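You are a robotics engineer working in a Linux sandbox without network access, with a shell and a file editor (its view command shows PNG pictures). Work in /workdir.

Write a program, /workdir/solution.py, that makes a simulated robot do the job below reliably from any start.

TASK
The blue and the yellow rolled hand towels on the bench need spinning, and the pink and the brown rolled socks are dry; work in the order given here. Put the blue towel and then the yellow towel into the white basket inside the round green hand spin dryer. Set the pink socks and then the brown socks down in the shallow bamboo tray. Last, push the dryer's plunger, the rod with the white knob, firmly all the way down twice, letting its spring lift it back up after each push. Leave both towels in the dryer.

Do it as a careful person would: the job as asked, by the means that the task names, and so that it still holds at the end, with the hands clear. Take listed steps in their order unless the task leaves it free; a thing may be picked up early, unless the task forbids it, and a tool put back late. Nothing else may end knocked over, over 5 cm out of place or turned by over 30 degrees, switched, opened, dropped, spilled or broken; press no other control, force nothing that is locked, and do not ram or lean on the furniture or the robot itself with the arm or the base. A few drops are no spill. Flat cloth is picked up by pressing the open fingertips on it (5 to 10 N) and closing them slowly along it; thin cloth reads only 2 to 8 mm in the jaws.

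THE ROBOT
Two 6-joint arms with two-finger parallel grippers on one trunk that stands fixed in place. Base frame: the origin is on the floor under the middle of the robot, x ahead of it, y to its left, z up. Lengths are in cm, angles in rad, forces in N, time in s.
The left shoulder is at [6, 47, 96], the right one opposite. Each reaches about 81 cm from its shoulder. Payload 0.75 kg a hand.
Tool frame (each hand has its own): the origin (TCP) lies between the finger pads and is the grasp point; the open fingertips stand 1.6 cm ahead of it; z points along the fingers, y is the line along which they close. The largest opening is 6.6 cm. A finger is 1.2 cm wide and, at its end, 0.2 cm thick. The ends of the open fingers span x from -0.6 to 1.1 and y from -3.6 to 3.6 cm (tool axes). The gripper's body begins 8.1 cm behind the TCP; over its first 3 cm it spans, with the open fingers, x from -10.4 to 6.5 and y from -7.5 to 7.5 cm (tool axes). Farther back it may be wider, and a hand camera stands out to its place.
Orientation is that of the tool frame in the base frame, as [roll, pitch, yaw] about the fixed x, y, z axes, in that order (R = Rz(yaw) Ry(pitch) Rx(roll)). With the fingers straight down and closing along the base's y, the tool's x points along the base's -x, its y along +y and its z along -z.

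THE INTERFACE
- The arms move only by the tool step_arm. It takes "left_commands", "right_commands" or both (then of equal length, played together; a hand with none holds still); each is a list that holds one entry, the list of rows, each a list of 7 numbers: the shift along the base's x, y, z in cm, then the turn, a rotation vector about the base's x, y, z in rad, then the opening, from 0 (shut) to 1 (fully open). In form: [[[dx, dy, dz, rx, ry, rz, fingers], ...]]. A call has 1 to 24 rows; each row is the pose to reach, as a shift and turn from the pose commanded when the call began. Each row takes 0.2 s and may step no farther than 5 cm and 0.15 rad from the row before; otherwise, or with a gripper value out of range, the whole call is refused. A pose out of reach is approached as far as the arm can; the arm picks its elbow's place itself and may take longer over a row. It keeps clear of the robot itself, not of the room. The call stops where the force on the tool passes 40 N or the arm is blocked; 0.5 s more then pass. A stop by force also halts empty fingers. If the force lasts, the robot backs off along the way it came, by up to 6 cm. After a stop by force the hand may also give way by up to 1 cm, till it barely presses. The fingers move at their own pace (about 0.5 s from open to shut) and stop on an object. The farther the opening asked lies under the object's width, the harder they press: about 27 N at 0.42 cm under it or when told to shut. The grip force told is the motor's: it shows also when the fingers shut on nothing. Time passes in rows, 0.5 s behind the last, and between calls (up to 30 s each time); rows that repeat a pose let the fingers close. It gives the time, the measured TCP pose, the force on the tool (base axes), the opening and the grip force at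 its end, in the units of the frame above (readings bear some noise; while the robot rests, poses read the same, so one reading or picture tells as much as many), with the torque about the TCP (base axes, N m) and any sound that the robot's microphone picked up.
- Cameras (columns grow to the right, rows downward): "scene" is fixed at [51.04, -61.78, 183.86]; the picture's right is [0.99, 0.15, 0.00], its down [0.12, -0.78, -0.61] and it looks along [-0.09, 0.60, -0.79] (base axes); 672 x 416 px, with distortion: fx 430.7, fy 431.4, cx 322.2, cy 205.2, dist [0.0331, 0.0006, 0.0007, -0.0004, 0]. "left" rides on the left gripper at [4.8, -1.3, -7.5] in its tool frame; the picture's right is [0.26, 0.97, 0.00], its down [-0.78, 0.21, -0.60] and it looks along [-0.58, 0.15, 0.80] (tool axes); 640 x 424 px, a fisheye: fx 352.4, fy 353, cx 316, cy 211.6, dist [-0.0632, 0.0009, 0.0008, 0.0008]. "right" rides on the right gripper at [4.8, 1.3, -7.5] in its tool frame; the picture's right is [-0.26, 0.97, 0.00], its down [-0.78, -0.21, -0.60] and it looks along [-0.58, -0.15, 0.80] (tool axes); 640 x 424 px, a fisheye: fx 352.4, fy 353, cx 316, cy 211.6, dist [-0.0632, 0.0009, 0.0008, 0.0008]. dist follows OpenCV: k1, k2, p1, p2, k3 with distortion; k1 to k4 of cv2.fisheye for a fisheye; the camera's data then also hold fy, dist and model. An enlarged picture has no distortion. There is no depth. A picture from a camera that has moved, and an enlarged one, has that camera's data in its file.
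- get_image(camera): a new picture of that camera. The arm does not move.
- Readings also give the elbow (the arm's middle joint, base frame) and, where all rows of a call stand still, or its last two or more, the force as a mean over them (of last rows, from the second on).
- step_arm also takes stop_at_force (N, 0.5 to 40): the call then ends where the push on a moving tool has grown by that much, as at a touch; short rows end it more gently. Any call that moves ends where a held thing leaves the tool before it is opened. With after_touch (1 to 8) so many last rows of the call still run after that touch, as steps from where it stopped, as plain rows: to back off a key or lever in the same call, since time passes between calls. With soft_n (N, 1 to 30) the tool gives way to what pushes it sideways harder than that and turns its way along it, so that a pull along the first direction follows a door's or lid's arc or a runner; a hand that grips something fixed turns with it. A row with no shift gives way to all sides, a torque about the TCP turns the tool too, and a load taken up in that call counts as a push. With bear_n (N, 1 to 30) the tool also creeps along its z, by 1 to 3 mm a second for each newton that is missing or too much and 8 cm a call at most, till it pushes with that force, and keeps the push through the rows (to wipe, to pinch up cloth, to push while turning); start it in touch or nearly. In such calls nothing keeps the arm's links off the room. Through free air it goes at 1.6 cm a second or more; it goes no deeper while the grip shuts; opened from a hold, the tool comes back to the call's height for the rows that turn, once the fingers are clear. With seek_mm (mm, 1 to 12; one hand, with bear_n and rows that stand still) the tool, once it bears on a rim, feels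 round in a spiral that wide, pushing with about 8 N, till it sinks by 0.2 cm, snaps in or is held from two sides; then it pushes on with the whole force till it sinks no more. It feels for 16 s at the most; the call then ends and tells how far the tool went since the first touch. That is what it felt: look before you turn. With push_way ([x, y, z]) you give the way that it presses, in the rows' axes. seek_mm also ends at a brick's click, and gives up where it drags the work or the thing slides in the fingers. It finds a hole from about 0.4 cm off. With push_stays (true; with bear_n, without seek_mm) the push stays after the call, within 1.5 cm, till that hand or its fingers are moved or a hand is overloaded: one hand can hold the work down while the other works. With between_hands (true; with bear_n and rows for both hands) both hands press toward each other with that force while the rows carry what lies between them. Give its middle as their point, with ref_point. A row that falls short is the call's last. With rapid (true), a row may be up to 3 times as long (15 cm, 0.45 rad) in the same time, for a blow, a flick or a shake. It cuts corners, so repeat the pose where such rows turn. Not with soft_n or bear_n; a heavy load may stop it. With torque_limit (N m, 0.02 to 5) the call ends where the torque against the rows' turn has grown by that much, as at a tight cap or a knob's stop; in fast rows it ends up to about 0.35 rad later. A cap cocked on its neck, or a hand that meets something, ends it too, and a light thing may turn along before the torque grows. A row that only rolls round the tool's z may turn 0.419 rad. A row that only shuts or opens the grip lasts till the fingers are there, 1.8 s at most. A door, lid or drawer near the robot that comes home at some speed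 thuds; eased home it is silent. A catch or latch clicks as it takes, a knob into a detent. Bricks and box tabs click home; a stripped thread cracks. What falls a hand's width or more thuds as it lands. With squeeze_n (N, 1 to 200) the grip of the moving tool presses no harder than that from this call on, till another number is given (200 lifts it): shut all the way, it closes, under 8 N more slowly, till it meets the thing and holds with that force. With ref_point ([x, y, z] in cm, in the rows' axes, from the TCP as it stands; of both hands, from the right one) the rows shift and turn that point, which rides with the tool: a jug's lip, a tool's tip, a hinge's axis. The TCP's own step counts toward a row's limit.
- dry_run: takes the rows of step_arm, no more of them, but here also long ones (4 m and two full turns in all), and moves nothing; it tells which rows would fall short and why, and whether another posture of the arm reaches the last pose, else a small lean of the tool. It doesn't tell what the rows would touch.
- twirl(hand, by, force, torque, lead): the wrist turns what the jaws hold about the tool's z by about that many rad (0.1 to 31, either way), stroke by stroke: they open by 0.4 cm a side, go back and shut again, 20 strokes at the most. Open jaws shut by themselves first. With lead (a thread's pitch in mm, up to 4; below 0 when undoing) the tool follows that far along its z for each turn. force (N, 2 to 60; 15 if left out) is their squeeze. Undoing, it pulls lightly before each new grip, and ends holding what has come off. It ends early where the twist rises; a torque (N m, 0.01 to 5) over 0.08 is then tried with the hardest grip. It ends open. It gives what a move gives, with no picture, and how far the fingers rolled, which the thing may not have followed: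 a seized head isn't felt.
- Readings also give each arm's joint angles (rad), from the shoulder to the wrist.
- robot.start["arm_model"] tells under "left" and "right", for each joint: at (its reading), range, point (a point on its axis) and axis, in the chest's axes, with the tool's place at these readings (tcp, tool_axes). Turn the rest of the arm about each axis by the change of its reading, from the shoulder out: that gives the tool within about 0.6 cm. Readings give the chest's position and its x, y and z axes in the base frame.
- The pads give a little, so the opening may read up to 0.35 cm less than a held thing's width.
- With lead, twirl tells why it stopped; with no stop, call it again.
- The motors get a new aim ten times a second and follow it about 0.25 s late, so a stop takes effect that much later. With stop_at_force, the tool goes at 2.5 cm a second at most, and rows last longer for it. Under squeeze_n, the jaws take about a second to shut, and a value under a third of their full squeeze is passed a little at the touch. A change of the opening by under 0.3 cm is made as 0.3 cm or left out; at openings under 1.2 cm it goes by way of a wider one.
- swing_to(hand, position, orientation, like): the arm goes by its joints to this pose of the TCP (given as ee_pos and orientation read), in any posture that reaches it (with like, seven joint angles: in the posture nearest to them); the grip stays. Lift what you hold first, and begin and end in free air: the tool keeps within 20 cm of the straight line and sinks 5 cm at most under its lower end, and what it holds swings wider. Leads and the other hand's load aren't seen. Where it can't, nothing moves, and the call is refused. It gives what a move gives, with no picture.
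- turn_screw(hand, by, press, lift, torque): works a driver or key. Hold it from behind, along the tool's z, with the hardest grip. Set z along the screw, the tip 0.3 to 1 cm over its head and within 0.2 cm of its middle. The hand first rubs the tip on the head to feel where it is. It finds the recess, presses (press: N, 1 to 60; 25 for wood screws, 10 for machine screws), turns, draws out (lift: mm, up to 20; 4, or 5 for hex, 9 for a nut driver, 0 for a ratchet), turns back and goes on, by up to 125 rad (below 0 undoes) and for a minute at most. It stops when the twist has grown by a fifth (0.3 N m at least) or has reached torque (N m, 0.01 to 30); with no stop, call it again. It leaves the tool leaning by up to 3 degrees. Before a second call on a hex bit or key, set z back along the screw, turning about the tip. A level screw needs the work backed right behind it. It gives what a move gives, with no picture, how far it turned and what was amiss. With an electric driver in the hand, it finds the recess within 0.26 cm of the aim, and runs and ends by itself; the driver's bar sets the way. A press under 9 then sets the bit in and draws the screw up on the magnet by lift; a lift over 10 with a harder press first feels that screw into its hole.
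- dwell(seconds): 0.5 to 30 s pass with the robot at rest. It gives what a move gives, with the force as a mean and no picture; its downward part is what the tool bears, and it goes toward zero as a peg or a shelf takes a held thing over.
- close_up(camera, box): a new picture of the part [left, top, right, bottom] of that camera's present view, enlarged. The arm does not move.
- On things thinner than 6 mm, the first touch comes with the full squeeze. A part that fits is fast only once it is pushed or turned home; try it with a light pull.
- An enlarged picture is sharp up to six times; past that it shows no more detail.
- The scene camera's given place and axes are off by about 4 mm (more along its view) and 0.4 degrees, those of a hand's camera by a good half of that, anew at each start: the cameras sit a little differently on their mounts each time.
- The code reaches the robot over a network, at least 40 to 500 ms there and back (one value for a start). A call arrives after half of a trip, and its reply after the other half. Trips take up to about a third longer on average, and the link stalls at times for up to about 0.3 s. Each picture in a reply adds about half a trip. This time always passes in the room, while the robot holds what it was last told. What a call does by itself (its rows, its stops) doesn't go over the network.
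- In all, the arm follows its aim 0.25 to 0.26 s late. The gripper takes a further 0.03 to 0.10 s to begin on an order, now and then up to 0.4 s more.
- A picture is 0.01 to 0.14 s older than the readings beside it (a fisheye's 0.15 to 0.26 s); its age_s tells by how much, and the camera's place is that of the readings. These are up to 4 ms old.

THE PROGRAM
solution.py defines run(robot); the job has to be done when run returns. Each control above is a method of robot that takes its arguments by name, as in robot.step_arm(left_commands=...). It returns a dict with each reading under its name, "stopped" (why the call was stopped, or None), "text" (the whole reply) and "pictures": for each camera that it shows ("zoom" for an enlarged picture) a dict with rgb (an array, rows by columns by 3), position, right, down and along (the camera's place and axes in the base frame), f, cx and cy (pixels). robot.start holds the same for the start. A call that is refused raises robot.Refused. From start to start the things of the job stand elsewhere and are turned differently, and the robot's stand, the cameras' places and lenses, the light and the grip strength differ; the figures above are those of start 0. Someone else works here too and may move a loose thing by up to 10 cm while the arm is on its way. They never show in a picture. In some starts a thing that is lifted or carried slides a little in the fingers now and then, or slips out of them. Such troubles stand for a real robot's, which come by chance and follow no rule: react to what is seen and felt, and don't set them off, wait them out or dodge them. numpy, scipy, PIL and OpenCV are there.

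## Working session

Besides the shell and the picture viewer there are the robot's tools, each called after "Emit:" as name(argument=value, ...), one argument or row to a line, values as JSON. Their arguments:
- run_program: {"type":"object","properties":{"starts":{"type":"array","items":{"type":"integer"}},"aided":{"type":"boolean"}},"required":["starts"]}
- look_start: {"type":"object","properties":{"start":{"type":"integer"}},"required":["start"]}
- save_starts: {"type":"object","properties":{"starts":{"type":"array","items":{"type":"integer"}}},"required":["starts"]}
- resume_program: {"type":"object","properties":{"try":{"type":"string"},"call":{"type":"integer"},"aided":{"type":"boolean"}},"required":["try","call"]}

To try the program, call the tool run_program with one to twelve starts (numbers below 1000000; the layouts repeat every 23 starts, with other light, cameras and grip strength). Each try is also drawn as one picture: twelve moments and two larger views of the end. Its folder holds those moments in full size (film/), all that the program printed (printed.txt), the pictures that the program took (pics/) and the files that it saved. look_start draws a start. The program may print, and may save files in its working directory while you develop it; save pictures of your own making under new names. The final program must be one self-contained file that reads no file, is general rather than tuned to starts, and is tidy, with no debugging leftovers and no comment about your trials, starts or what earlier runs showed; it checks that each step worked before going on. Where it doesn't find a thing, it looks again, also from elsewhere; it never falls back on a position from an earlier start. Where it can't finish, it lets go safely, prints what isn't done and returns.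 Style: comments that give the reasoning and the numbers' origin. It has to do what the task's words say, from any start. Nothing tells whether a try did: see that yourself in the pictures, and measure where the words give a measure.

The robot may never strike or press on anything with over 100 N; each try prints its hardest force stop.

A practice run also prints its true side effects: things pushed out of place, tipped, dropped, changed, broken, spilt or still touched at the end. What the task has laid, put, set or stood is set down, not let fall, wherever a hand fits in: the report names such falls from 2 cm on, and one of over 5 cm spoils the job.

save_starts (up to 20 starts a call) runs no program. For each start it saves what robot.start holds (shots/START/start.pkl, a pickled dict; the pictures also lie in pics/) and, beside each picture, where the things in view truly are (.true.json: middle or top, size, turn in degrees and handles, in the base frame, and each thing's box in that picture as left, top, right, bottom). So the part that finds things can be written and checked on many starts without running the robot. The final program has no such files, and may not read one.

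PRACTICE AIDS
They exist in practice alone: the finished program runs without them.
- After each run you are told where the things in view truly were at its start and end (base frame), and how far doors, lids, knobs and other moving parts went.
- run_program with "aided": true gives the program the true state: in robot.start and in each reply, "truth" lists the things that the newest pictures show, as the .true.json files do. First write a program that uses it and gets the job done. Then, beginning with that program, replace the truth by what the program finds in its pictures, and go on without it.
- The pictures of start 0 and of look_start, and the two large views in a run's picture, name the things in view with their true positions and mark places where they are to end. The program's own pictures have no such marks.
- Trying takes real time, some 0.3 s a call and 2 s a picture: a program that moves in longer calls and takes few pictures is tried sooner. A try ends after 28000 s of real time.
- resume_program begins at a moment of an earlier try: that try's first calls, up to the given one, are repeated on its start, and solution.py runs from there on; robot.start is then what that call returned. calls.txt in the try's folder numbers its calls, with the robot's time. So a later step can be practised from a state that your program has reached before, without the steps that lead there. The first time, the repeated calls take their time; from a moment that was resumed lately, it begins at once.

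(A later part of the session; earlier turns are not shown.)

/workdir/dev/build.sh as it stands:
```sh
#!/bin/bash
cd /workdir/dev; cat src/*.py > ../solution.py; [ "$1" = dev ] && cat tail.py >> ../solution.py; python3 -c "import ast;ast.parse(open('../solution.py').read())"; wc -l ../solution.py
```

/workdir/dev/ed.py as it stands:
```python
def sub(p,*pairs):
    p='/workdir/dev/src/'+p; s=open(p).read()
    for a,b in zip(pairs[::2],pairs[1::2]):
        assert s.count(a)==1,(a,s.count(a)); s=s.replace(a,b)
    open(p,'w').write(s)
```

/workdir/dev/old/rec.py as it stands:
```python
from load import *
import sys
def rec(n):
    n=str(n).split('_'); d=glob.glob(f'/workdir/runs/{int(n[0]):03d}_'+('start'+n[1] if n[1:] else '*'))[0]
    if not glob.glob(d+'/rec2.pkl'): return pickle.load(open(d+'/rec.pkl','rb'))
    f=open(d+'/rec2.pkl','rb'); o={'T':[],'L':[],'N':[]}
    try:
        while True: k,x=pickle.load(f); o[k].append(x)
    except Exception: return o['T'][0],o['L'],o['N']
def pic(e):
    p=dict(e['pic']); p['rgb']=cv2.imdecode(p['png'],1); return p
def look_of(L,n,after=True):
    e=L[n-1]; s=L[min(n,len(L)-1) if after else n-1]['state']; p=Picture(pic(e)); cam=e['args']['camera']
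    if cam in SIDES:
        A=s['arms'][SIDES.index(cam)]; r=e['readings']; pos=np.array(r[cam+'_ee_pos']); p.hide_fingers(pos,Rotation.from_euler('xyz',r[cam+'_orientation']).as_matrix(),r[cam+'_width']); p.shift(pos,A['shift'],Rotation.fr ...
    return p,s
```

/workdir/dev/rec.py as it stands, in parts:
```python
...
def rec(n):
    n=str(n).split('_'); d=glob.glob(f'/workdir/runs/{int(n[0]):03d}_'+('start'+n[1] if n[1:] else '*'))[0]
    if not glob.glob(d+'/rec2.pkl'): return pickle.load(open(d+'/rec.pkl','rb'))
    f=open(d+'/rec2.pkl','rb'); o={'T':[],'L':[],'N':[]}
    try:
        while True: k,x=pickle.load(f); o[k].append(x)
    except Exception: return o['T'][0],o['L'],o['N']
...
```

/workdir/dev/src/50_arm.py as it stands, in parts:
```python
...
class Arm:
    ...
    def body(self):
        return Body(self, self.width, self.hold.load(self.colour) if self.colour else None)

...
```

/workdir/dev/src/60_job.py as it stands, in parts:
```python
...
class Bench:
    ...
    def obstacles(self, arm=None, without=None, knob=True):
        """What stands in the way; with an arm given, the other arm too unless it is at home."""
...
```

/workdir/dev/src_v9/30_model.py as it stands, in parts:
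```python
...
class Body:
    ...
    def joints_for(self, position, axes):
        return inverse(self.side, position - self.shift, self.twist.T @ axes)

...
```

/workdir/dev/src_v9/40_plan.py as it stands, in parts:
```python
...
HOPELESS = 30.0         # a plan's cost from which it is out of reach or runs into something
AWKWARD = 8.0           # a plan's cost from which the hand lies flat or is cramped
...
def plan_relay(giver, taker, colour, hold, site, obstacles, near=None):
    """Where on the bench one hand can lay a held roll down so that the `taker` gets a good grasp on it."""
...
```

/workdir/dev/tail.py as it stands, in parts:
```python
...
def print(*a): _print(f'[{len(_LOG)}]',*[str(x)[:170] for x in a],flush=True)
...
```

```bash
cd /workdir/dev; cat src/60_job.py | sed -n 340,660p
```

```text
        for arm, grasp in grasps:
            # Of two like grasps, the one that needs less turning of the wrist is quicker.
            total = (self.wariness[arm] * grasp.cost
                     + 0.1 * abs(arm.body().joints_for(*grasp.pose)[0][5] - arm.joints[5]))
            if grasp.cost < HOPELESS and total + laying[self.taker] < least:
                direct = self.laying_cost(arm, colour, grasp.hold) if laying[arm] < self.relayed else np.inf
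                if total + min(direct, self.relayed) < least:
                    best, least = (arm, grasp), total + min(direct, self.relayed)
        return best

    def look_again(self, arm, colour, doubt):
        """Measure a roll that the hand is about to touch; gives how far it is from where it was thought to be."""
        before = self.bench.rolls[colour]
        picture = self.bench.look(arm, doubt, colour)
        roll = self.bench.rolls[colour]
        if roll is before:
            # If no outline fits, a patch of its colour has at least to cover the place where it lay and end there.
            # A fifth of a roll's length is what a grasp can stand.
            shares = [outline_shares(picture, roll, patch) for patch, _ in picture.blobs(colour)[:3]]
            if not any(seen > 0.3 and max(bare, spill) < 0.2 for seen, bare, spill, _ in shares):
                self.bench.unsure.add(colour)
                raise Setback(f"the {colour} roll is no longer there")
        if apart(roll.centre, before.centre) > 3 or abs(roll.axis @ before.axis) < 0.9:
            raise Setback(f"the {colour} roll lies otherwise than planned")
        # Along its axis, a roll's place is both less well seen and of less matter.
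        moved = roll.centre - before.centre
        return np.linalg.norm(moved - 0.6 * (moved @ roll.axis) * roll.axis)

    def rake(self, colour):
        """Draw a roll nearer that is too far off for a sure grasp; tell whether there was a way."""
        bench = self.bench
        arm, plan = cheapest(self.arms, plan_rake, bench.rolls[colour], bench.obstacles(without=colour))
        if plan.cost > HOPELESS:
            return False
        self.check_in(arm)
        self.travel(arm, plan.hover)
        for doubt in (NEW_POSTURE_DOUBT, SAME_POSTURE_DOUBT):
            self.look_again(arm, colour, doubt)
        plan = plan_rake(arm, bench.rolls[colour], bench.obstacles(without=colour), plan.values)
        arm.opening = RAKING_WIDTH
        bench.unsure.add(colour)
        arm.settle_at(plan.above, 0.7)
        arm.settle_at(plan.start, 0.5)
        arm.move_to(plan.end, 1.0)
        arm.move_to((plan.end[0] + UP * 6, plan.end[1]))
        return True

    def pick(self, colour, arm, grasp):
        self.travel(arm, grasp.hover)
        # The hand looks from there and again with its fingertips 1 cm from the roll, until two looks agree.
        for looks in range(5):
            error = self.look_again(arm, colour, SAME_POSTURE_DOUBT if looks else NEW_POSTURE_DOUBT)
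            grasp = self.grasp_for(arm, colour, grasp.way, grasp.values)
            if grasp.cost > HOPELESS:
                raise Setback(f"the {colour} roll has no room for the fingers")
            if looks and error < 0.6:
                break
            arm.move_to(grasp.poised)
        else:
            raise Setback(f"the {colour} roll doesn't lie still")
        try:
            self.close_on(colour, arm, grasp)
        except Setback:
            self.wariness[arm] *= 3
            raise

    def close_on(self, colour, arm, grasp):
        """Bring the open fingers round the roll, shut them and lift it."""
        if apart(arm.pose[0], grasp.poised[0]) > 0.6:
            arm.move_to(grasp.poised)
        if not arm.settle_at(grasp.pose, 0.5) and np.linalg.norm(arm.pose[0] - grasp.pose[0]) > 1.2:
            raise Setback(f"the fingers don't get round the {colour} roll")
        if np.linalg.norm(grasp.shut[0] - grasp.pose[0]) > 0.4:
            # Sprung lightly against the bench, the lower finger stays there while the upper one comes down.
            arm.move_to(grasp.shut)
        arm.colour, arm.hold = colour, grasp.hold
        arm.set_fingers(0.0)
        self.check_hold(arm)
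        arm.move_to(grasp.hover, 2.0)
        self.check_hold(arm)

    def check_hold(self, arm):
        """Squeezed, a roll keeps a third of its width at least; empty fingers shut all the way."""
        if arm.colour and arm.width < 0.2 * ROLL_SIZE[arm.colour][0]:
            colour, arm.colour = arm.colour, None
            self.bench.rolls[colour] = lying_roll(colour, arm.pose[0], bearing(arm.pose[1][:, 0]))
            self.bench.unsure.add(colour)
            raise Setback(f"the {colour} roll isn't in the fingers")

    def lay_down(self, arm, release):
        """Lower the held roll onto its floor, open there, and rise clear of it."""
        colour = arm.colour
        if release.cost > HOPELESS:
            raise Setback(f"the place for the {colour} roll isn't free")
        arm.travel_to(release.above, self.bench.obstacles(arm), 2.0)
        self.check_hold(arm)
        if not arm.settle_at(release.pose, 0.6) and arm.pose[0][2] > release.pose[0][2] + 1.5:
            raise Setback(f"something is in the {colour} roll's way")
        arm.set_fingers(release_width(colour))
        arm.colour, self.bench.rolls[colour] = None, release.roll
        arm.move_to(release.above)

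    def put_down(self, arm):
        """Lay the held roll where it belongs; where this grasp is too awkward for that, on the bench for a new one."""
        bench, colour = self.bench, arm.colour
        site = bench.site(colour)
        release = plan_release(arm, colour, arm.hold, site, bench.obstacles())
        if release.cost > min(self.relayed, HOPELESS):
            relay = plan_relay(arm, self.taker, colour, arm.hold, bench.between, bench.obstacles())
            if relay.cost < HOPELESS and min(self.relayed + relay.cost, HOPELESS) < release.cost:
                self.travel(arm, plan_entry(arm, relay, bench.between.entry, bench.obstacles()))
                self.check_hold(arm)
                bench.glance()
                bench.look(arm, HOLDING_DOUBT)
                relay = plan_relay(arm, self.taker, colour, arm.hold, bench.between, bench.obstacles(), relay.values)
                self.lay_down(arm, relay)
                self.relay_cost *= 4
                return
        if release.cost > HOPELESS:
            raise Setback(f"the {arm.side} hand can't lay the {colour} roll down")
        self.travel(arm, plan_entry(arm, release, site.entry, bench.obstacles()))
        self.check_hold(arm)
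        picture = bench.glance()
        if colour in SOCKS:
            bench.note_tray(picture)
        bench.look(arm, HOLDING_DOUBT)
        if apart(bench.site(colour).middle, site.middle) > 3:
            raise Setback(f"the {colour} roll's place has been moved")
        self.lay_down(arm, plan_release(arm, colour, arm.hold, bench.site(colour), bench.obstacles(), release.values))
        # The roll counts as put away only once it, and the tray round a sock, have been seen anew.
        bench.unsure.add(colour)
        if colour in TOWELS:
            arm.travel_to(plan_entry(arm, release, site.entry, bench.obstacles()), bench.obstacles(arm), 2.5)
            self.inspect(site.middle, arm)
        else:
            bench.unsure.add("tray")
            bench.note_tray(self.inspect(site.middle, arm))

    def needs_shifting(self, colour):
        """Whether the first towel has landed so that no hand lays the second one beside it well; twice at most.
        Laying one on the other won't do: the spin would stand the upper one on end and throw it out."""
        first, second = TOWELS
        if colour != first or self.bench.in_place(second) or self.shifts == 2:
            return False
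        crowded = min(self.laying_cost(arm, second) for arm in self.arms) > AWKWARD
        self.shifts += crowded
        return crowded

    def deliver(self, colour):
        """Carry a roll from wherever it is until it is seen in its place; the first of its pair goes before it."""
        bench, first = self.bench, pair_of(colour)[0]
        for rounds in range(8):
            if not self.holder():
                if colour != first and not bench.in_place(first):
                    self.deliver(first)
                if colour in SOCKS and (not bench.in_place(colour) or "tray" in bench.unsure):
                    self.locate_tray()
                self.locate(colour)
                if bench.in_place(colour) and not self.needs_shifting(colour):
                    return
                arm, grasp = self.choose_grasp(colour)
                unsafe = grasp.shallow or self.wariness[arm] * grasp.cost > AWKWARD
                if unsafe and rounds < 4 and not bench.in_place(colour) and self.rake(colour):
                    continue
                if grasp.cost > HOPELESS:
                    raise Setback(f"no hand gets round the {colour} roll")
                if self.check_in(arm):
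                    arm, grasp = self.choose_grasp(colour)
                self.pick(colour, arm, grasp)
            self.put_down(self.holder())
        raise Setback(f"the {colour} roll doesn't stay in its place")

    def find_knob(self, arm):
        """The knob's top as the hand's camera sees it; it has to be all the way up."""
        picture = self.bench.look(arm)
        line = np.arange(-4, 4.1, 0.25)
        places = self.bench.knob_top + np.stack(np.meshgrid(line, line, 0), -1).reshape(-1, 3)
        scores = knob_agreement(picture, places)
        # From here the raised knob scores over 0.95; 5 cm lower it looks smaller and scores 0.6.
        if scores.max() < 0.7:
            self.bench.doubt_plunger()
            raise Setback("the plunger's knob isn't seen at its rest")
        return peak(places, scores)

    def push_down(self, arm, spot, axes):
        """One stroke from this spot of the knob's top: down until the plunger's stop halts the hand."""
        touching = drawn_back(spot, axes, FINGERTIP)[0]
        arm.set_fingers(0.0)
        arm.settle_at((touching + UP * 1.2, axes), 0.5)
        depths, forces = [touching[2] - arm.pose[0][2]], [arm.force]
        # The spring holds the soft arm back by 1 to 3 cm, so the first stretch ends well short of the stop.
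        step, pace, allowed = PLUNGER_TRAVEL - 1 - depths[0], PUSH_PACE, 36.0
        while len(depths) < 25 and depths[-1] < PLUNGER_TRAVEL + 1.5:
            near_stop = depths[-1] > PLUNGER_TRAVEL - 0.8
            try:
                arm.press_down(step, pace)
            except Setback:
                # A stop by force lets the hand give way, so it is judged by the depth before it.
                if near_stop:
                    return
                allowed -= 4
            depths.append(touching[2] - arm.pose[0][2])
            forces.append(arm.force)
            # Only the stop holds the hand still for two steps; the arm's stiffness turns these into about 10 N more.
            if near_stop and len(depths) > 2 and depths[-1] - depths[-3] < 0.3 and forces[-1] - forces[-3] > 5:
                return
            step = np.clip(PLUNGER_TRAVEL - 0.6 - depths[-1], 0.5, 1.2)
            # Driving the basket adds about 2 N for each 0.1 cm a row. With a strong spring and the joints'
            # friction, the full pace would pass the 40 N that end a call.
            pace = np.clip((allowed - arm.force) / 20, 0.08, PUSH_PACE)
        raise Setback("the plunger wasn't pushed to its stop")

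    def pump(self):
        bench = self.bench
        bench.note_plunger(bench.glance())
        self.locate_plunger()
        arm, plan = cheapest(self.arms, plan_push, bench.knob_top, bench.obstacles(knob=False))
        if plan.cost > HOPELESS:
            raise Setback("no hand reaches the plunger")
        self.check_in(arm)
        self.travel(arm, drawn_back(bench.knob_top + plan.aside + UP * 5, plan.axes, FINGERTIP))
        spot = self.find_knob(arm) + plan.aside
        while self.pushes < 2:
            self.push_down(arm, spot, plan.axes)
            self.pushes += 1
            arm.settle_at(drawn_back(spot + UP * 5, plan.axes, FINGERTIP), 1.5)
            arm.set_fingers(OPENING)
            spot = self.find_knob(arm) + plan.aside

    def check_after_spin(self):
        """Doubt the place of what has left it. The spin may leave the towels in any posture,
        so it is enough that 10 square cm of a towel's colour show in the basket."""
        bench, missing = self.bench, TOWELS
        bench.glance()
        line = np.arange(-9.0, 10.0)
        inside = bench.basket_middle + [(x, y, 3) for x in line for y in line if np.hypot(x, y) < BASKET_FLOOR_RADIUS]
        for _ in range(3):
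            if missing:
                picture = self.inspect(bench.basket_middle)
                missing = [colour for colour in missing if picture.sample(picture.masks[colour], inside).sum() < 10]
        bench.unsure.update(missing)

    def recover(self):
        """After a setback: learn whether a held roll is still there, and draw the hands back."""
        holder = self.holder()
        for arm in sorted(self.arms, key=lambda arm: arm is holder):
            try:
                arm.set_fingers(0.0 if arm.colour else max(arm.opening, 5.2))
                self.check_hold(arm)
            except Setback as setback:
                print(setback)
            body = arm.body()
            if self.bench.tub is not None and self.bench.tray is not None and not arm.at_home:
                obstacles = self.bench.obstacles(arm)
                ways_out = [arm.pose, drawn_back(*arm.pose, 5), (arm.pose[0] + UP * 5, arm.pose[1])]
                arm.move_to(min(ways_out, key=lambda pose: body.cost_at(*pose, obstacles, HOVERING_ROOM)))

    def start_afresh(self):
        """Setbacks that keep coming point to a wrong measurement. So the tub is measured anew with the arms
        out of the way, and the hands are emptied for their cameras to find out again where they truly are."""
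        for arm in self.arms:
            self.go_home(arm)
        self.bench.note_tub(self.bench.scene_picture(), lead=0)
        self.withdraw()
        for arm in self.arms:
            arm.forget_corrections()

    def persist(self, step, *arguments):
        """Try a step again until it works; tell whether it did."""
        self.views, self.wariness, self.relay_cost = [], dict.fromkeys(self.arms, 1), RELAY_COST
        for attempt in range(ATTEMPTS):
            try:
                if attempt:
                    self.recover()
                if attempt % 3 == 2 and step in (self.deliver, self.pump):
                    self.start_afresh()
                step(*arguments)
                return True
            except Setback as setback:
                print(f"{step.__name__} {' '.join(arguments)}: {setback}")
        return False

    def withdraw(self):
        """Lay down on the bench whatever is still held, and bring both hands home."""
        bench, arm = self.bench, self.holder()
        if arm:
            self.go_home(self.other(arm))
            self.lay_down(arm, plan_release(arm, arm.colour, arm.hold, bench.between, bench.obstacles()))
        for arm in self.arms:
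            self.go_home(arm)

    def work(self):
        """Do the steps in their order, and give the first one that failed."""
        bench = self.bench
        if not self.persist(self.survey):
            return "anything: the dryer or the tray wasn't found"
        self.persist(self.locate_plunger)
        # The second round costs nothing unless a roll has been moved since it was put away.
        for colour in 2 * (*TOWELS, *SOCKS):
            if not bench.in_place(colour) and not self.persist(self.deliver, colour):
                return f"putting the {colour} roll away, and all that follows it"
        if not self.persist(self.pump):
            return f"pushing the plunger twice and seeing it rise again (pushes made: {self.pushes})"
        self.persist(self.check_after_spin)
        for colour in ROLL_SIZE:
            if not bench.in_place(colour) and not self.persist(self.deliver, colour):
                return f"putting back the {colour} roll, which has left its place"
        return None


def run(robot):
    job = Job(robot)
    undone = job.work()
    if job.bench.tub is not None and job.bench.tray is not None:
        job.persist(job.withdraw)
    print(f"Not done: {undone}." if undone else "Done.")
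```

```bash
cd /workdir/dev; cat src/00_head.py src/30_model.py src/50_arm.py
```

```text
"""Load a hand spin dryer with two towels, put two sock rolls in a tray, and pump the dryer twice.

Lengths are in cm, forces in N, and angles in rad unless a name or comment says degrees.
"""
from collections import namedtuple
from types import SimpleNamespace

import cv2
import numpy as np
from scipy.optimize import least_squares
from scipy.spatial.transform import Rotation

UP = np.array([0.0, 0.0, 1.0])

# The measured sizes of the things of the job; heights are above the room's floor.
BENCH_Z = 85.0
TUB_RADIUS, TUB_FOOT_RADIUS, TUB_TOP = 13.0, 12.5, 105.0
BASKET_RADIUS, BASKET_TOP = 11.0, 103.0
BASKET_FLOOR_RADIUS, BASKET_FLOOR = 10.0, 90.2
PLUNGER_OFFSET, PLUNGER_TRAVEL = 16.5, 7.0      # from the tub's axis; from rest to its stop
KNOB_RADIUS, KNOB_THICKNESS, KNOB_TOP = 3.0, 2.0, 107.5
HOUSING_HALF, HOUSING_TOP = 3.5, 97.5           # the green block that carries the plunger
TRAY_HALF, TRAY_FLOOR, TRAY_TOP = np.array([10.0, 7.5]), 85.4, 86.8
TOWELS, SOCKS = ("blue", "yellow"), ("pink", "brown")
ROLL_SIZE = {"blue": (2.1, 6.25), "yellow": (2.1, 6.25),     # radius, half length
             "pink": (2.75, 4.25), "brown": (2.75, 4.25)}


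def unit(v):
    return v / np.linalg.norm(v, axis=-1, keepdims=True)


def heading(angle):
    """The level unit vector at this angle from the base's x."""
    angle = np.asarray(angle, float)
    return np.stack([np.cos(angle), np.sin(angle), np.zeros_like(angle)], -1)


def bearing(v):
    return np.arctan2(v[..., 1], v[..., 0])


def turn(rotation_vector):
    return Rotation.from_rotvec(rotation_vector).as_matrix()


def turn_between(start, end):
    """The rotation vector, in base axes, that takes one orientation to another."""
    return Rotation.from_matrix(end @ np.swapaxes(start, -1, -2)).as_rotvec()


def about(axis, angle):
    """Rotation matrices about the x (0), y (1) or z (2) axis, for an array of angles."""
    angle = np.asarray(angle, float)
    i, j = (axis + 1) % 3, (axis + 2) % 3
    m = np.zeros(angle.shape + (3, 3))
    m[..., axis, axis] = 1
    m[..., i, i] = m[..., j, j] = np.cos(angle)
    m[..., j, i] = np.sin(angle)
    m[..., i, j] = -np.sin(angle)
    return m


class Cylinder:
    """A roll or the tub; `foot` is the radius at the end that the axis points away from."""

    def __init__(self, centre, axis, radius, half, foot=None):
        self.centre, self.axis = np.array(centre, float), unit(np.array(axis, float))
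        self.radius, self.half = radius, half
        self.foot = radius if foot is None else foot

    def moved(self, centre, axis=None):
        return Cylinder(centre, self.axis if axis is None else axis, self.radius, self.half, self.foot)

    def core(self):
        """Five points along the axis, well within the body."""
        return self.centre + np.outer(np.linspace(-1, 1, 5), (self.half - 1.5) * self.axis)

    def ray_gap(self, origin, rays):
        """How far each ray passes outside (+) or inside (-) the outline.

        A convex body is the meet of its tangent planes, so this is the largest distance
        to a tangent plane among those that run parallel to the ray.
        """
        cos = rays @ self.axis
        along = self.axis - cos[:, None] * rays
        sin = np.maximum(np.linalg.norm(along, axis=1), 1e-6)
        along /= sin[:, None]
        offset = origin - self.centre
        u, v = along @ offset, np.abs(np.cross(rays, along) @ offset)
        phi = np.linspace(0, np.pi, 37)
        axial = sin[:, None] * np.cos(phi)
        radial = np.sqrt(1 - np.minimum(axial ** 2, 1))
        support = np.maximum(self.half * axial + self.radius * radial,
                             -self.half * axial + self.foot * radial)
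        return (u[:, None] * np.cos(phi) + v[:, None] * np.sin(phi) - support).max(1)

    def distance(self, points):
        """Signed distance of points from the surface."""
        offset = points - self.centre
        along = offset @ self.axis
        across = np.sqrt(np.maximum((offset ** 2).sum(-1) - along ** 2, 0))
        return corner_distance(across - self.radius, np.abs(along) - self.half)


def corner_distance(a, b):
    """Signed distance from a body, given the distances from two of its faces that meet squarely."""
    return np.hypot(np.maximum(a, 0), np.maximum(b, 0)) + np.minimum(np.maximum(a, b), 0)


def lying_roll(colour, xy, angle, floor=BENCH_Z):
    radius, half = ROLL_SIZE[colour]
    return Cylinder([xy[0], xy[1], floor + radius], heading(angle), radius, half)


def standing_tub(xy):
    return Cylinder([xy[0], xy[1], (TUB_TOP + BENCH_Z) / 2], UP, TUB_RADIUS,
                    (TUB_TOP - BENCH_Z) / 2, TUB_FOOT_RADIUS)



# ---------------------------------------------------------------- the arms' geometry

SIDES = ("left", "right")
OPENING, FINGERTIP = 6.6, 1.6
CAMERA = {"left": np.array([4.8, -1.3, -7.5]), "right": np.array([4.8, 1.3, -7.5])}      # in the tool frame
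# Link lengths and joint ranges as robot.start["arm_model"] gives them. The upper arm is cranked
# by CRANK, so the elbow is straight at that angle; it is kept 0.22 rad short of straight.
SHOULDER = {"left": np.array([6.0, 47.0, 96.0]), "right": np.array([6.0, -47.0, 96.0])}
UPPER_ARM, FOREARM, WRIST_TO_TCP, CRANK = 30.59, 30.0, 19.97, 0.196
JOINT_LOW = np.array([-2.0, -1.2, CRANK + 0.22, -2.6, 0.25, -2.95])     # joint 5: clear of the wrist's singularity
JOINT_HIGH = np.array([2.0, 1.17, 2.6, 2.6, 2.12, 2.95])


def forward(side, joints):
    """The TCP, the tool's axes, the wrist and the elbow, for an array of joint angles."""
    q = np.moveaxis(np.asarray(joints, float), -1, 0)
    waist = about(2, q[0])
    elbow = SHOULDER[side] + UPPER_ARM * (waist @ about(1, q[1] + CRANK))[..., 2]
    forearm = waist @ about(1, q[1] + q[2]) @ about(2, q[3])
    wrist = elbow + FOREARM * forearm[..., 2]
    axes = forearm @ about(1, q[4]) @ about(2, q[5])
    return wrist + WRIST_TO_TCP * axes[..., 2], axes, wrist, elbow


def inverse(side, position, axes):
    """Joint angles with the elbow up, and by how much (cm, or tenths of a rad) the pose is beyond the arm."""
    wrist = position - WRIST_TO_TCP * axes[..., 2] - SHOULDER[side]
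    span = np.linalg.norm(wrist, axis=-1)
    bend = np.arccos(np.clip((span ** 2 - UPPER_ARM ** 2 - FOREARM ** 2) / (2 * UPPER_ARM * FOREARM), -1, 1))
    waist = bearing(wrist)
    shoulder = (np.arccos(wrist[..., 2] / span) - CRANK
                - np.arctan2(FOREARM * np.sin(bend), UPPER_ARM + FOREARM * np.cos(bend)))
    rest = np.swapaxes(about(2, waist) @ about(1, shoulder + bend + CRANK), -1, -2) @ axes
    joints = np.stack([waist, shoulder, bend + CRANK, np.arctan2(rest[..., 1, 2], rest[..., 0, 2]),
                       np.arccos(np.clip(rest[..., 2, 2], -1, 1)),
                       np.arctan2(rest[..., 2, 1], -rest[..., 2, 0])], -1)
    beyond = np.abs(joints - np.clip(joints, JOINT_LOW, JOINT_HIGH)).sum(-1)
    return joints, 10 * beyond + np.maximum(span - UPPER_ARM - FOREARM, 0)


def finger_spheres(width):
    """Spheres (x, y, z, radius in the tool frame) that cover both fingers, measured from their outline."""
    one = np.array([[0.25, 0.1, 1.15, 0.5], [0.2, 0.3, 0.0, 0.8], [0.1, 0.5, -1.4, 1.1],
                    [-0.8, 0.8, -3.2, 1.1], [0.8, 0.8, -3.2, 1.1], [-1.6, 1.0, -5.3, 1.3], [1.6, 1.0, -5.3, 1.3]])
    one[:, 1] += width / 2
    return np.concatenate([one, one * [1, -1, 1, 1]])


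def palm_spheres(side):
    """The same for the rail, the motors, the camera block (at -x) and the fisheye (at +x)."""
    rail = [[0, y, -8.2, 2.0] for y in (-6.0, -3.5, 3.5, 6.0)]
    return np.array(rail + [[0, 0, -9.8, 3.4], [0, 0, -12.5, 3.6], [0, 0, -15.5, 4.0],
                            [-4.8, 0, -12.0, 1.8], [-8.6, -0.9, -11.6, 2.5], [-8.6, 0.9, -11.6, 2.5],
                            [5.3, 1.4 if side == "right" else -1.4, -8.2, 1.4]])


class Body:
    """One arm as spheres: the roll that it holds (given in the tool frame), fingers, palm and links."""

    FOREARM_RADII = np.array([3.6, 3.5, 3.6, 4.0, 3.8, 3.2, 3.0, 3.0, 3.4, 4.0])    # from the wrist back

    def __init__(self, arm, width, load=None):
        self.side, self.shift, self.twist, self.easy_bend = arm.side, arm.shift, arm.twist, arm.easy_bend
        held = np.zeros((0, 4)) if load is None else np.insert(
            roll_spheres(load.centre, load.axis, load.radius, load.half), 3, load.radius, axis=1)
        hand = np.concatenate([held, finger_spheres(width), palm_spheres(arm.side)])
        self.local = hand[:, :3]
        self.radii = np.concatenate([hand[:, 3], self.FOREARM_RADII, [3.5, 3.5]]).astype(np.float32)
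        # 0 for the roll, 1 for the fingers, 2 for the rest.
        self.part = np.searchsorted([len(held), len(held) + 14], np.arange(len(self.radii)), "right")

    def joints_for(self, position, axes):
        return inverse(self.side, position - self.shift, self.twist.T @ axes)

    def centres(self, joints):
        tcp, axes, _, elbow = forward(self.side, joints)
        tcp, axes, elbow = (tcp + self.shift)[..., None, :], self.twist @ axes, (elbow + self.shift)[..., None, :]
        wrist = tcp - WRIST_TO_TCP * axes[..., None, :, 2]
        return np.concatenate([
            tcp + self.local @ np.swapaxes(axes, -1, -2),
            wrist + (elbow - wrist) * np.linspace(0, 1, len(self.FOREARM_RADII))[:, None],
            elbow + (SHOULDER[self.side] - elbow) * np.array([[0.2], [0.4]])], -2).astype(np.float32)

    def crowding(self, joints, obstacles, room):
        """A cost for having less than the wanted `room`, and for folding the arm onto itself."""
        centres = self.centres(joints)
        # The camera block stands 8.4 cm ahead of the wrist and 8.6 cm beside the tool's axis.
        bend, roll = joints[..., 4], joints[..., 5]
        block_to_forearm = np.sqrt(np.maximum(
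            8.4 ** 2 + 8.6 ** 2 - np.maximum(-8.4 * np.cos(bend) - 8.6 * np.sin(bend) * np.cos(roll), 0) ** 2, 0))
        hand_to_waist = np.linalg.norm((centres[..., :len(self.local), :] - SHOULDER[self.side])[..., :2], axis=-1)
        return (sum(lack(gaps, wanted[self.part], weight)
                    for gaps, wanted, weight in zip(obstacles.gaps(centres, self.radii), room, (1, 2, 4)))
                + 3 * np.maximum(7.5 - block_to_forearm, 0) ** 2 + np.maximum(16 - hand_to_waist.min(-1), 0) ** 2)

    def cost_at(self, position, axes, obstacles, room):
        joints, excess = self.joints_for(position, axes)
        straightness = np.maximum(self.easy_bend - joints[..., 2], 0)
        return 30 * excess + 10 * straightness ** 2 + self.crowding(joints, obstacles, room)


def roll_spheres(centre, axis, radius, half):
    """The centres of five spheres of the roll's own radius."""
    return centre[..., None, :] + axis[..., None, :] * (half - radius / 2) * np.linspace(-1, 1, 5)[:, None]


def sphere_distance(points, centres, radii):
    """Each point's distance from the nearest of these spheres."""
    squares = ((points ** 2).sum(-1)[..., None] + (centres ** 2).sum(-1)[..., None, :]
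               - 2 * points @ np.swapaxes(centres, -1, -2))
    return (np.sqrt(np.maximum(squares, 0)) - radii).min(-1)


def lack(gaps, wanted, weight):
    """The cost of the worst gap: mild for a tight one, steep for an overlap."""
    return weight * np.maximum(wanted - gaps, 0).max(-1) ** 2 + 15 * np.maximum(np.minimum(wanted, 0) - gaps, 0).max(-1)


class Obstacles:
    """What an arm has to keep clear of, as distances from its spheres."""

    def __init__(self, tub, plunger_bearing, tray, rolls, other_arm=None, knob=True):
        self.tub, self.tray, self.rolls, self.other_arm, self.knob = tub[:2], tray, rolls, other_arm, knob
        self.outward = heading(plunger_bearing)[:2]
        # The appliances stand behind the things of the job, so nothing reaches far past these.
        self.back = max([tub[0] + TUB_RADIUS, tray[0] + TRAY_HALF[1]] + [r.centre[0] for r in rolls]) + 12

    def gaps(self, points, radii):
        """Each sphere's distance from the rigid things, from the light ones, and from the floor under it."""
        x, y, z = points[..., 0] - self.tub[0], points[..., 1] - self.tub[1], points[..., 2]
        r = np.hypot(x, y)
        taper = (BASKET_RADIUS - BASKET_FLOOR_RADIUS) / (BASKET_TOP - BASKET_FLOOR)
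        inner = BASKET_FLOOR_RADIUS + taper * (np.minimum(z, BASKET_TOP) - BASKET_FLOOR) - 0.2
        rigid = np.minimum(corner_distance(np.maximum(inner - r, r - TUB_RADIUS), z - BASKET_TOP),
                           corner_distance(np.abs(r - TUB_RADIUS + 0.3) - 0.3, z - TUB_TOP))
        along, across = x * self.outward[0] + y * self.outward[1], y * self.outward[0] - x * self.outward[1]
        from_rod = np.hypot(along - PLUNGER_OFFSET, across)
        rigid = np.minimum(rigid, corner_distance(from_rod - 1.3 * HOUSING_HALF, z - HOUSING_TOP))
        if self.knob:
            rigid = np.minimum(rigid, corner_distance(from_rod - KNOB_RADIUS, z - KNOB_TOP))
        # The drain spout stands 4.4 cm out of the tub's foot, opposite the plunger.
        spout = corner_distance(np.hypot(along + 15, across) - 2.3, z - BENCH_Z - 4)
        rigid = np.minimum(rigid, self.back - points[..., 0])
        if self.other_arm is not None:
            rigid = np.minimum(rigid, sphere_distance(points, *self.other_arm))
        in_tray = np.abs((points[..., :2] - self.tray[:2]) @ about(2, self.tray[2])[:2, :2]) - TRAY_HALF
        from_edge = corner_distance(in_tray[..., 0], in_tray[..., 1])
        light = np.minimum(spout, corner_distance(np.abs(from_edge + 0.3) - 0.3, z - TRAY_TOP))
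        for roll in self.rolls:
            light = np.minimum(light, roll.distance(points))
        floor = np.where(r < TUB_RADIUS, BASKET_FLOOR, np.where(from_edge < 0, TRAY_FLOOR, BENCH_Z))
        return rigid - radii, light - radii, z - floor - radii


# ---------------------------------------------------------------- moving

class Setback(Exception):
    """A step didn't work out; the job looks again and tries anew."""


class Link:
    """The robot and its latest readings."""

    def __init__(self, robot):
        self.robot, self.readings = robot, robot.start

    def call(self, control, **arguments):
        try:
            reply = getattr(self.robot, control)(**arguments)
        except self.robot.Refused as refusal:
            raise Setback(f"{control} was refused: {refusal}") from None
        if "left_width" in reply:
            self.readings = reply
        return reply


# By how much each joint stays behind its command in the way that it moves; fitted to readings in free air.
FRICTION_LAG = np.array([0.0033, 0.018, 0.0075, 0.005, 0.0055, 0.003])
SQUEEZE = 18.0          # two thirds of the full grip: ample for a light roll, and it springs back round


def sag(side, joints):
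    """What the command needs on top of the joint angles to carry the arm's weight; from the same fit."""
    reach = np.linalg.norm((forward(side, joints)[2] - SHOULDER[side])[:2])
    return np.array([0, -0.0005 * reach, -0.0056, 0, 0, 0])


class Arm:
    """One arm. Poses are true ones: `shift` and `twist`, found with its camera, lead there from the readings."""

    def __init__(self, link, side):
        self.link, self.side = link, side
        self.forget_corrections()
        self.home = self.joints
        self.aim = self.home + sag(side, self.home)
        self.way = np.zeros(6)                  # for each joint, -1 to 1: the way that it last moved
        self.opening = self.width
        self.colour = self.hold = None          # the roll in the fingers
        # The straighter the elbow, the larger a force the joints' friction reads as: 30 N at this angle.
        self.easy_bend = 0.92

    @property
    def joints(self):
        # The third reading belongs to no joint, and the left arm counts its rolling joints the other way.
        mirror = -1 if self.side == "left" else 1
        return np.delete(self.link.readings[f"{self.side}_joint angles"], 2) * [mirror, 1, 1, mirror, 1, mirror]

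    @property
    def width(self):
        return self.link.readings[f"{self.side}_width"]

    @property
    def force(self):
        return np.linalg.norm(self.link.readings[f"{self.side}_wrist_force"])

    @property
    def pose(self):
        position, axes, _, _ = forward(self.side, self.joints)
        return position + self.shift, self.twist @ axes

    @property
    def at_home(self):
        return np.abs(self.joints - self.home).max() < 0.1

    def body(self):
        return Body(self, self.width, self.hold.load(self.colour) if self.colour else None)

    def forget_corrections(self):
        self.shift, self.twist = np.zeros(3), np.eye(3)
        self.corrections = []                   # joints, shift and twist from earlier looks

    def recall_correction(self):
        """The readings' error depends on the posture, so the looks from like postures tell most about it."""
        joints, shifts, twists = zip(*self.corrections)
        weights = (0.2 + ((np.array(joints) - self.joints)[:, :5] ** 2).sum(1)) ** -2
        self.shift = np.average(shifts, 0, weights)
        self.twist = Rotation.from_matrix(twists).mean(weights).as_matrix()

    def send(self, aims, **options):
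        """Command these joint angles, one in each row."""
        for rows in np.array_split(aims, -(-len(aims) // 23)):
            start, start_axes, _, _ = forward(self.side, self.aim)
            positions, axes, _, _ = forward(self.side, rows)
            commands = np.column_stack([positions - start, turn_between(start_axes, axes),
                                        np.full(len(rows), min(self.opening / OPENING, 1.0))])
            stopped = self.link.call("step_arm", **{f"{self.side}_commands": [commands.tolist()]}, **options)["stopped"]
            self.aim = self.joints if stopped else rows[-1]
            if stopped:
                if self.joints[2] < self.easy_bend:
                    self.easy_bend = min(self.easy_bend + 0.1, 1.2)
                raise Setback(stopped)

    def follow(self, path, pace):
        """Go along finely spaced joint angles at `pace` cm a row, aiming ahead by what the soft joints lag."""
        unexplained = self.aim - self.joints - sag(self.side, self.joints) - FRICTION_LAG * self.way
        aims = [self.aim]
        for before, joints in zip(path, path[1:]):
            self.way = np.clip(self.way + (joints - before) / 0.003, -1, 1)
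            # What the lag had beyond its model is taken to hold nearby only.
            fading = np.exp(-((joints - path[0]) ** 2).sum())
            aims.append(joints + sag(self.side, joints) + FRICTION_LAG * self.way + fading * unexplained)
        aims = np.clip(aims, JOINT_LOW - 0.1, JOINT_HIGH + [0.1, 0.05, 0.1, 0.1, 0.07, 0.1])
        positions, axes, _, _ = forward(self.side, aims)
        rows = np.append(0, np.cumsum(np.maximum(np.linalg.norm(np.diff(positions, axis=0), axis=1) / pace,
                                                 np.linalg.norm(turn_between(axes[:-1], axes[1:]), axis=1) / 0.13)))
        marks = np.linspace(0, rows[-1], int(rows[-1]) + 2)[1:]
        self.send(np.column_stack([np.interp(marks, rows, angles) for angles in aims.T]))

    def travel(self, goal, obstacles, pace=3.5):
        """Go to these joint angles round what is in the way."""
        path, overlap = plan_route(self.body(), self.joints, goal, obstacles)
        if overlap > 0.8:
            raise Setback(f"the {self.side} arm has no free way")
        self.follow(path, pace)

    def joints_at(self, pose):
        joints, excess = self.body().joints_for(*pose)
        if excess.max() > 2:
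            raise Setback(f"the {self.side} arm can't reach there")
        return np.clip(joints, JOINT_LOW, JOINT_HIGH)

    def travel_to(self, pose, obstacles, pace=3.5):
        self.travel(self.joints_at(pose), obstacles, pace)

    def move_to(self, pose, pace=1.5):
        """Go straight to a pose nearby."""
        (start, start_axes), (position, axes) = self.pose, pose
        t = np.linspace(0, 1, 12)[:, None]
        path = self.joints_at((start + t * (position - start), turn(t * turn_between(start_axes, axes)) @ start_axes))
        path[0] = self.joints
        self.follow(path, pace)

    def settle_at(self, pose, within):
        """Go straight there, and make up for what the joints' friction has left."""
        for _ in range(3):
            self.move_to(pose, 1.2)
            if np.linalg.norm(self.pose[0] - pose[0]) < within:
                return True
        return False

    def press_down(self, distance, pace):
        """Lower the command evenly, whatever the hand meets."""
        position, axes, _, _ = forward(self.side, self.aim)
        drops = np.linspace(0, distance, int(np.ceil(distance / pace)) + 1)[1:, None]
        self.send(inverse(self.side, position - UP * drops, axes)[0])

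    def set_fingers(self, opening):
        self.opening = opening
        self.send(self.aim[None], squeeze_n=SQUEEZE)
```

```bash
cd /workdir/dev; cat t64.py; timeout 500 python3 t64.py 2>&1 | tail -60
```

```text
from rec import *
import os
rows=[]
for d in sorted(glob.glob('/workdir/runs/*/rec2.pkl')):
    r=os.path.basename(os.path.dirname(d)); n=r.split('_')
    if int(n[0])<18 or int(n[0]) in (31,32,33,34): continue
    T0,L,N=rec(f'{int(n[0])}_{n[1][5:]}')
    def basket(e):
        for t in e['truth'] or []:
            if 'basket' in t['name']:
                return next((v for k,v in t.items() if 'turned' in k or k in('angle','value','at')),None)
    k=0
    while k<len(L):
        e=L[k]
        if 'lay_down' in e['stack'] and e['control']=='step_arm':
            j=k
            while j+1<len(L) and 'lay_down' in L[j+1]['stack']: j+=1
            sd='left' if 'left_commands' in e['args'] else 'right'; i=SIDES.index(sd)
            note=[x for x in N if x[0]<e['n'] and x[1] in('plan_release','plan_relay')][-1]
            col=e['state']['arms'][i]['colour']; z=note[2]['pose'][0][2]
            kind='relay' if note[1]=='plan_relay' else 'basket' if z>91 else 'tray' if col in SOCKS else 'bench'
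            F=max(np.linalg.norm(x['readings'][sd+'_wrist_force']) for x in L[k:j+1])
            el=min(x['readings'][sd+'_joint angles'][3] for x in L[k:j+1])
            rows.append((kind,sd,note[2]['cost'],el,F,any(x['stopped'] for x in L[k:j+1]),r,e['n'],col)); k=j
        k+=1
for kind in('basket','tray','relay'):
    for sd in SIDES:
        R=[x for x in rows if x[:2]==(kind,sd)]
        if R: print(kind,sd,len(R),'stops',sum(x[5] for x in R),'cost pct',np.percentile([x[2] for x in R],[50,90,100]),'F',np.percentile([x[4] for x in R],[50,90,100]),'elbow',np.percentile([x[3] for x in R],[0,10,50]))
for x in sorted(rows,key=lambda x:x[2]):
    if x[5] or x[2]>3.5 or (x[0]=='basket' and x[1]=='left'): print(x[0],x[1],'c%.1f el%.2f F%.0f'%x[2:5],x[5] and 'STOP' or '',*x[6:])
basket left 9 stops 2 cost pct [7.22 9.5  9.63] F [27.32 36.19 36.48] elbow [0.34 0.36 0.44]
basket right 107 stops 0 cost pct [ 1.85  3.83 19.97] F [18.14 29.55 35.33] elbow [0.37 0.68 1.31]
tray left 96 stops 0 cost pct [0.39 1.19 2.15] F [17.31 30.03 31.59] elbow [0.77 0.8  0.9 ]
relay left 52 stops 0 cost pct [ 0.68  4.07 11.07] F [10.21 25.57 30.79] elbow [0.68 0.92 1.17]
relay right 1 stops 0 cost pct [0.17 0.17 0.17] F [9.57 9.57 9.57] elbow [1.8 1.8 1.8]
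basket left c0.6 el0.77 F21  029_start136 35 yellow
basket left c2.7 el0.77 F19  018_start90 35 yellow
basket left c3.1 el0.79 F25  029_start136 16 blue
basket left c3.4 el0.64 F33  018_start90 16 blue
basket right c3.6 el0.49 F23  028_start108 36 blue
basket right c3.7 el0.65 F31  026_start85 19 blue
basket right c3.7 el1.79 F9  029_start130 44 yellow
basket right c3.7 el0.67 F35  028_start108 17 blue
relay left c3.8 el1.22 F23  026_start86 19 blue
bench right c3.9 el0.69 F36  018_start85 149 yellow
basket right c4.0 el1.60 F10  035_start215 65 yellow
basket right c4.0 el1.35 F20  035_start212 46 yellow
relay left c4.1 el1.22 F9  018_start86 19 blue
basket right c4.7 el1.55 F20  028_start105 36 blue
relay left c4.9 el1.58 F21  018_start86 58 yellow
basket right c5.0 el1.04 F12  018_start92 56 yellow
basket right c5.0 el1.53 F20  018_start88 16 blue
basket right c5.1 el0.60 F31  019_start85 76 yellow
relay left c5.2 el1.15 F8  018_start85 93 yellow
relay left c5.5 el0.92 F9  018_start85 108 yellow
basket right c5.6 el0.37 F11  028_start108 78 yellow
basket right c5.7 el0.50 F33  018_start86 77 yellow
basket left c7.2 el0.36 F7 STOP 035_start220 57 yellow
basket right c7.6 el0.46 F33  028_start103 67 yellow
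basket left c8.6 el0.44 F27 STOP 028_start105 56 yellow
basket left c8.7 el0.41 F36  028_start103 19 blue
basket left c9.5 el0.34 F35  028_start105 64 yellow
basket left c9.6 el0.39 F36  035_start218 19 blue
relay left c9.7 el1.31 F20  018_start85 52 blue
basket right c10.3 el1.15 F13  018_start86 38 blue
relay left c11.1 el0.68 F31  018_start85 28 blue
basket right c20.0 el0.68 F26  018_start85 71 blue
```

```bash
cd /workdir/dev; cat rec.py; cat tail.py; cat > t65.py <<'EOF'
from rec import *
for run,call in (('35_220',57),('28_105',56),('28_103',19),('35_218',19),('28_103',67),('28_108',78)):
    T0,L,N=rec(run)
    print(run,call)
    for x in [x for x in N if call-22<x[0]<=call and x[1] in('plan_release','plan_relay')]:
        print('   ',x[0],x[1],'%.1f'%x[2]['cost'], x[3] if len(x)>3 else '')
EOF
python3 t65.py
```

```text
from load import *
import sys
def rec(n):
    n=str(n).split('_'); d=glob.glob(f'/workdir/runs/{int(n[0]):03d}_'+('start'+n[1] if n[1:] else '*'))[0]
    if not glob.glob(d+'/rec2.pkl'): return pickle.load(open(d+'/rec.pkl','rb'))
    f=open(d+'/rec2.pkl','rb'); o={'T':[],'L':[],'N':[]}
    try:
        while True: k,x=pickle.load(f); o[k].append(x)
    except Exception: return o['T'][0],o['L'],o['N']
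def pic(e):
    p=dict(e['pic']); p['rgb']=cv2.imdecode(p['png'],1); return p
def look_of(L,n,after=True):
    e=L[n-1]; s=L[min(n,len(L)-1) if after else n-1]['state']; p=Picture(pic(e)); cam=e['args']['camera']
    if cam in SIDES:
        A=s['arms'][SIDES.index(cam)]; r=e['readings']; pos=np.array(r[cam+'_ee_pos']); p.hide_fingers(pos,Rotation.from_euler('xyz',r[cam+'_orientation']).as_matrix(),r[cam+'_width']); p.shift(pos,A['shift'],Rotation.from_matrix(A['twist']).as_rotvec())
    return p,s
def dpic(d):
    p=Picture(pic(d)); cam=d['cam']
    if cam in SIDES:
        A=d['state']['arms'][SIDES.index(cam)]; r=d['readings']; pos=np.array(r[cam+'_ee_pos']); p.hide_fingers(pos,Rotation.from_euler('xyz',r[cam+'_orientation']).as_matrix(),r[cam+'_width']); p.shift(pos,A['shift'],Rotation.from_matrix(A['twist']).as_rotvec())
    return p


# ---- DEV RECORDER
import pickle as _pk, time as _tm, traceback as _tb
_LOG=[]; _J=[None]
def _save(kind,x):
    with open('rec2.pkl','ab') as f: _pk.dump((kind,x),f)
_call=Link.call
def _rec(self,control,**a):
    r=_call(self,control,**a); j=_J[0]
    e=dict(control=control,args=a if control!='step_arm' else {k:(len(v[0]) if 'commands' in k else v) for k,v in a.items()},n=len(_LOG)+1,
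           stack=[f.name for f in _tb.extract_stack()[:-1] if f.name not in('send','follow','persist','work','run','<module>','_run','call','picture')][-5:],
           readings={k:v for k,v in self.readings.items() if k not in('pictures','text','truth','arm_model')},truth=r.get('truth'),stopped=r['stopped'])
    if 'pictures' in r and r['pictures']:
        k,p=next(iter(r['pictures'].items())); p=dict(p); p['png']=cv2.imencode('.png',p.pop('rgb'))[1]; e['pic']=p
    if j: e['state']=dict(arms=[dict(shift=x.shift,twist=x.twist,aim=x.aim,colour=x.colour,hold=x.hold and tuple(x.hold),pose=x.pose) for x in j.arms],
        rolls={c:(x.centre,x.axis) for c,x in j.bench.rolls.items()},unsure=set(j.bench.unsure),tub=j.bench.tub and j.bench.tub.centre,tray=j.bench.tray,plunger=j.bench.plunger_bearing)
    _LOG.append(e); _save('L',e); return r
Link.call=_rec
_init=Job.__init__
def _i(self,robot): _init(self,robot); _J[0]=self
Job.__init__=_i
_NOTES=[]
def _note(name,f):
    def g(*a,**k):
        r=f(*a,**k); _NOTES.append((len(_LOG),name,{k:v for k,v in vars(r).items() if k not in('roll','hold')}|({'hold':tuple(r.hold)} if hasattr(r,'hold') else {}))); _save('N',_NOTES[-1]); return r
    return g
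plan_rake,plan_grasp,plan_release,plan_relay,plan_push,plan_view=[_note(f.__name__,f) for f in (plan_rake,plan_grasp,plan_release,plan_relay,plan_push,plan_view)]
_print=print
def print(*a): _print(f'[{len(_LOG)}]',*[str(x)[:170] for x in a],flush=True)
_run=run
def run(robot):
    _save('T',robot.start.get('truth')); _run(robot)
35_220 57
    36 plan_release 1.8 
    44 plan_release 13.1 
    44 plan_release 1.7 
    45 plan_release 13.1 
    45 plan_release 1.6 
    53 plan_release 6.1 
    53 plan_relay 0.7 
    56 plan_release 7.2 
28_105 56
    35 plan_release 4.7 
    43 plan_release 12.7 
    43 plan_release 2.0 
    44 plan_release 13.5 
    44 plan_release 1.9 
    52 plan_release 7.8 
    52 plan_relay 5.8 
    55 plan_release 8.6 
28_103 19
    5 plan_release 7.4 
    5 plan_release 1.8 
    8 plan_release 15.2 
    8 plan_release 1.7 
    15 plan_release 7.0 
    15 plan_relay 3.4 
    18 plan_release 8.7 
35_218 19
    5 plan_release 6.7 
    5 plan_release 1.8 
    8 plan_release 13.4 
    8 plan_release 1.7 
    15 plan_release 7.8 
    15 plan_relay 4.2 
    18 plan_release 9.6 
28_103 67
    48 plan_relay 2.3 
    53 plan_release 14.2 
    53 plan_release 5.6 
    53 plan_release 18.9 
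    53 plan_release 12.5 
    53 plan_release 17.7 
    53 plan_release 6.4 
    63 plan_release 6.1 
    66 plan_release 7.6 
28_108 78
    57 plan_release 96.5 
    57 plan_relay 2.7 
    60 plan_relay 2.7 
    65 plan_release 115.0 
    65 plan_release 3.9 
    65 plan_release 4.3 
    65 plan_release 27.0 
    74 plan_release 3.3 
    77 plan_release 5.6 
```

```bash
cd /workdir/dev; cp -r src src_v10; python3 - <<'EOF'
from ed import sub
sub('60_job.py','''        if release.cost > min(self.relayed, HOPELESS):
            relay = plan_relay(arm, self.taker, colour, arm.hold, bench.between, bench.obstacles())
            if relay.cost < HOPELESS and min(self.relayed + relay.cost, HOPELESS) < release.cost:
''','''        # With its elbow nearly straight, an arm reads its own friction as the 40 N that end a call.
        stretched = arm is not self.taker and arm.body().joints_for(*release.pose)[0][2] < 0.6
        direct = release.cost + AWKWARD * stretched
        if direct > min(self.relayed, HOPELESS):
            relay = plan_relay(arm, self.taker, colour, arm.hold, bench.between, bench.obstacles())
            if relay.cost < HOPELESS and min(self.relayed + relay.cost, HOPELESS) < direct:
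''')
EOF
./build.sh dev
```

```text
1874 ../solution.py
```

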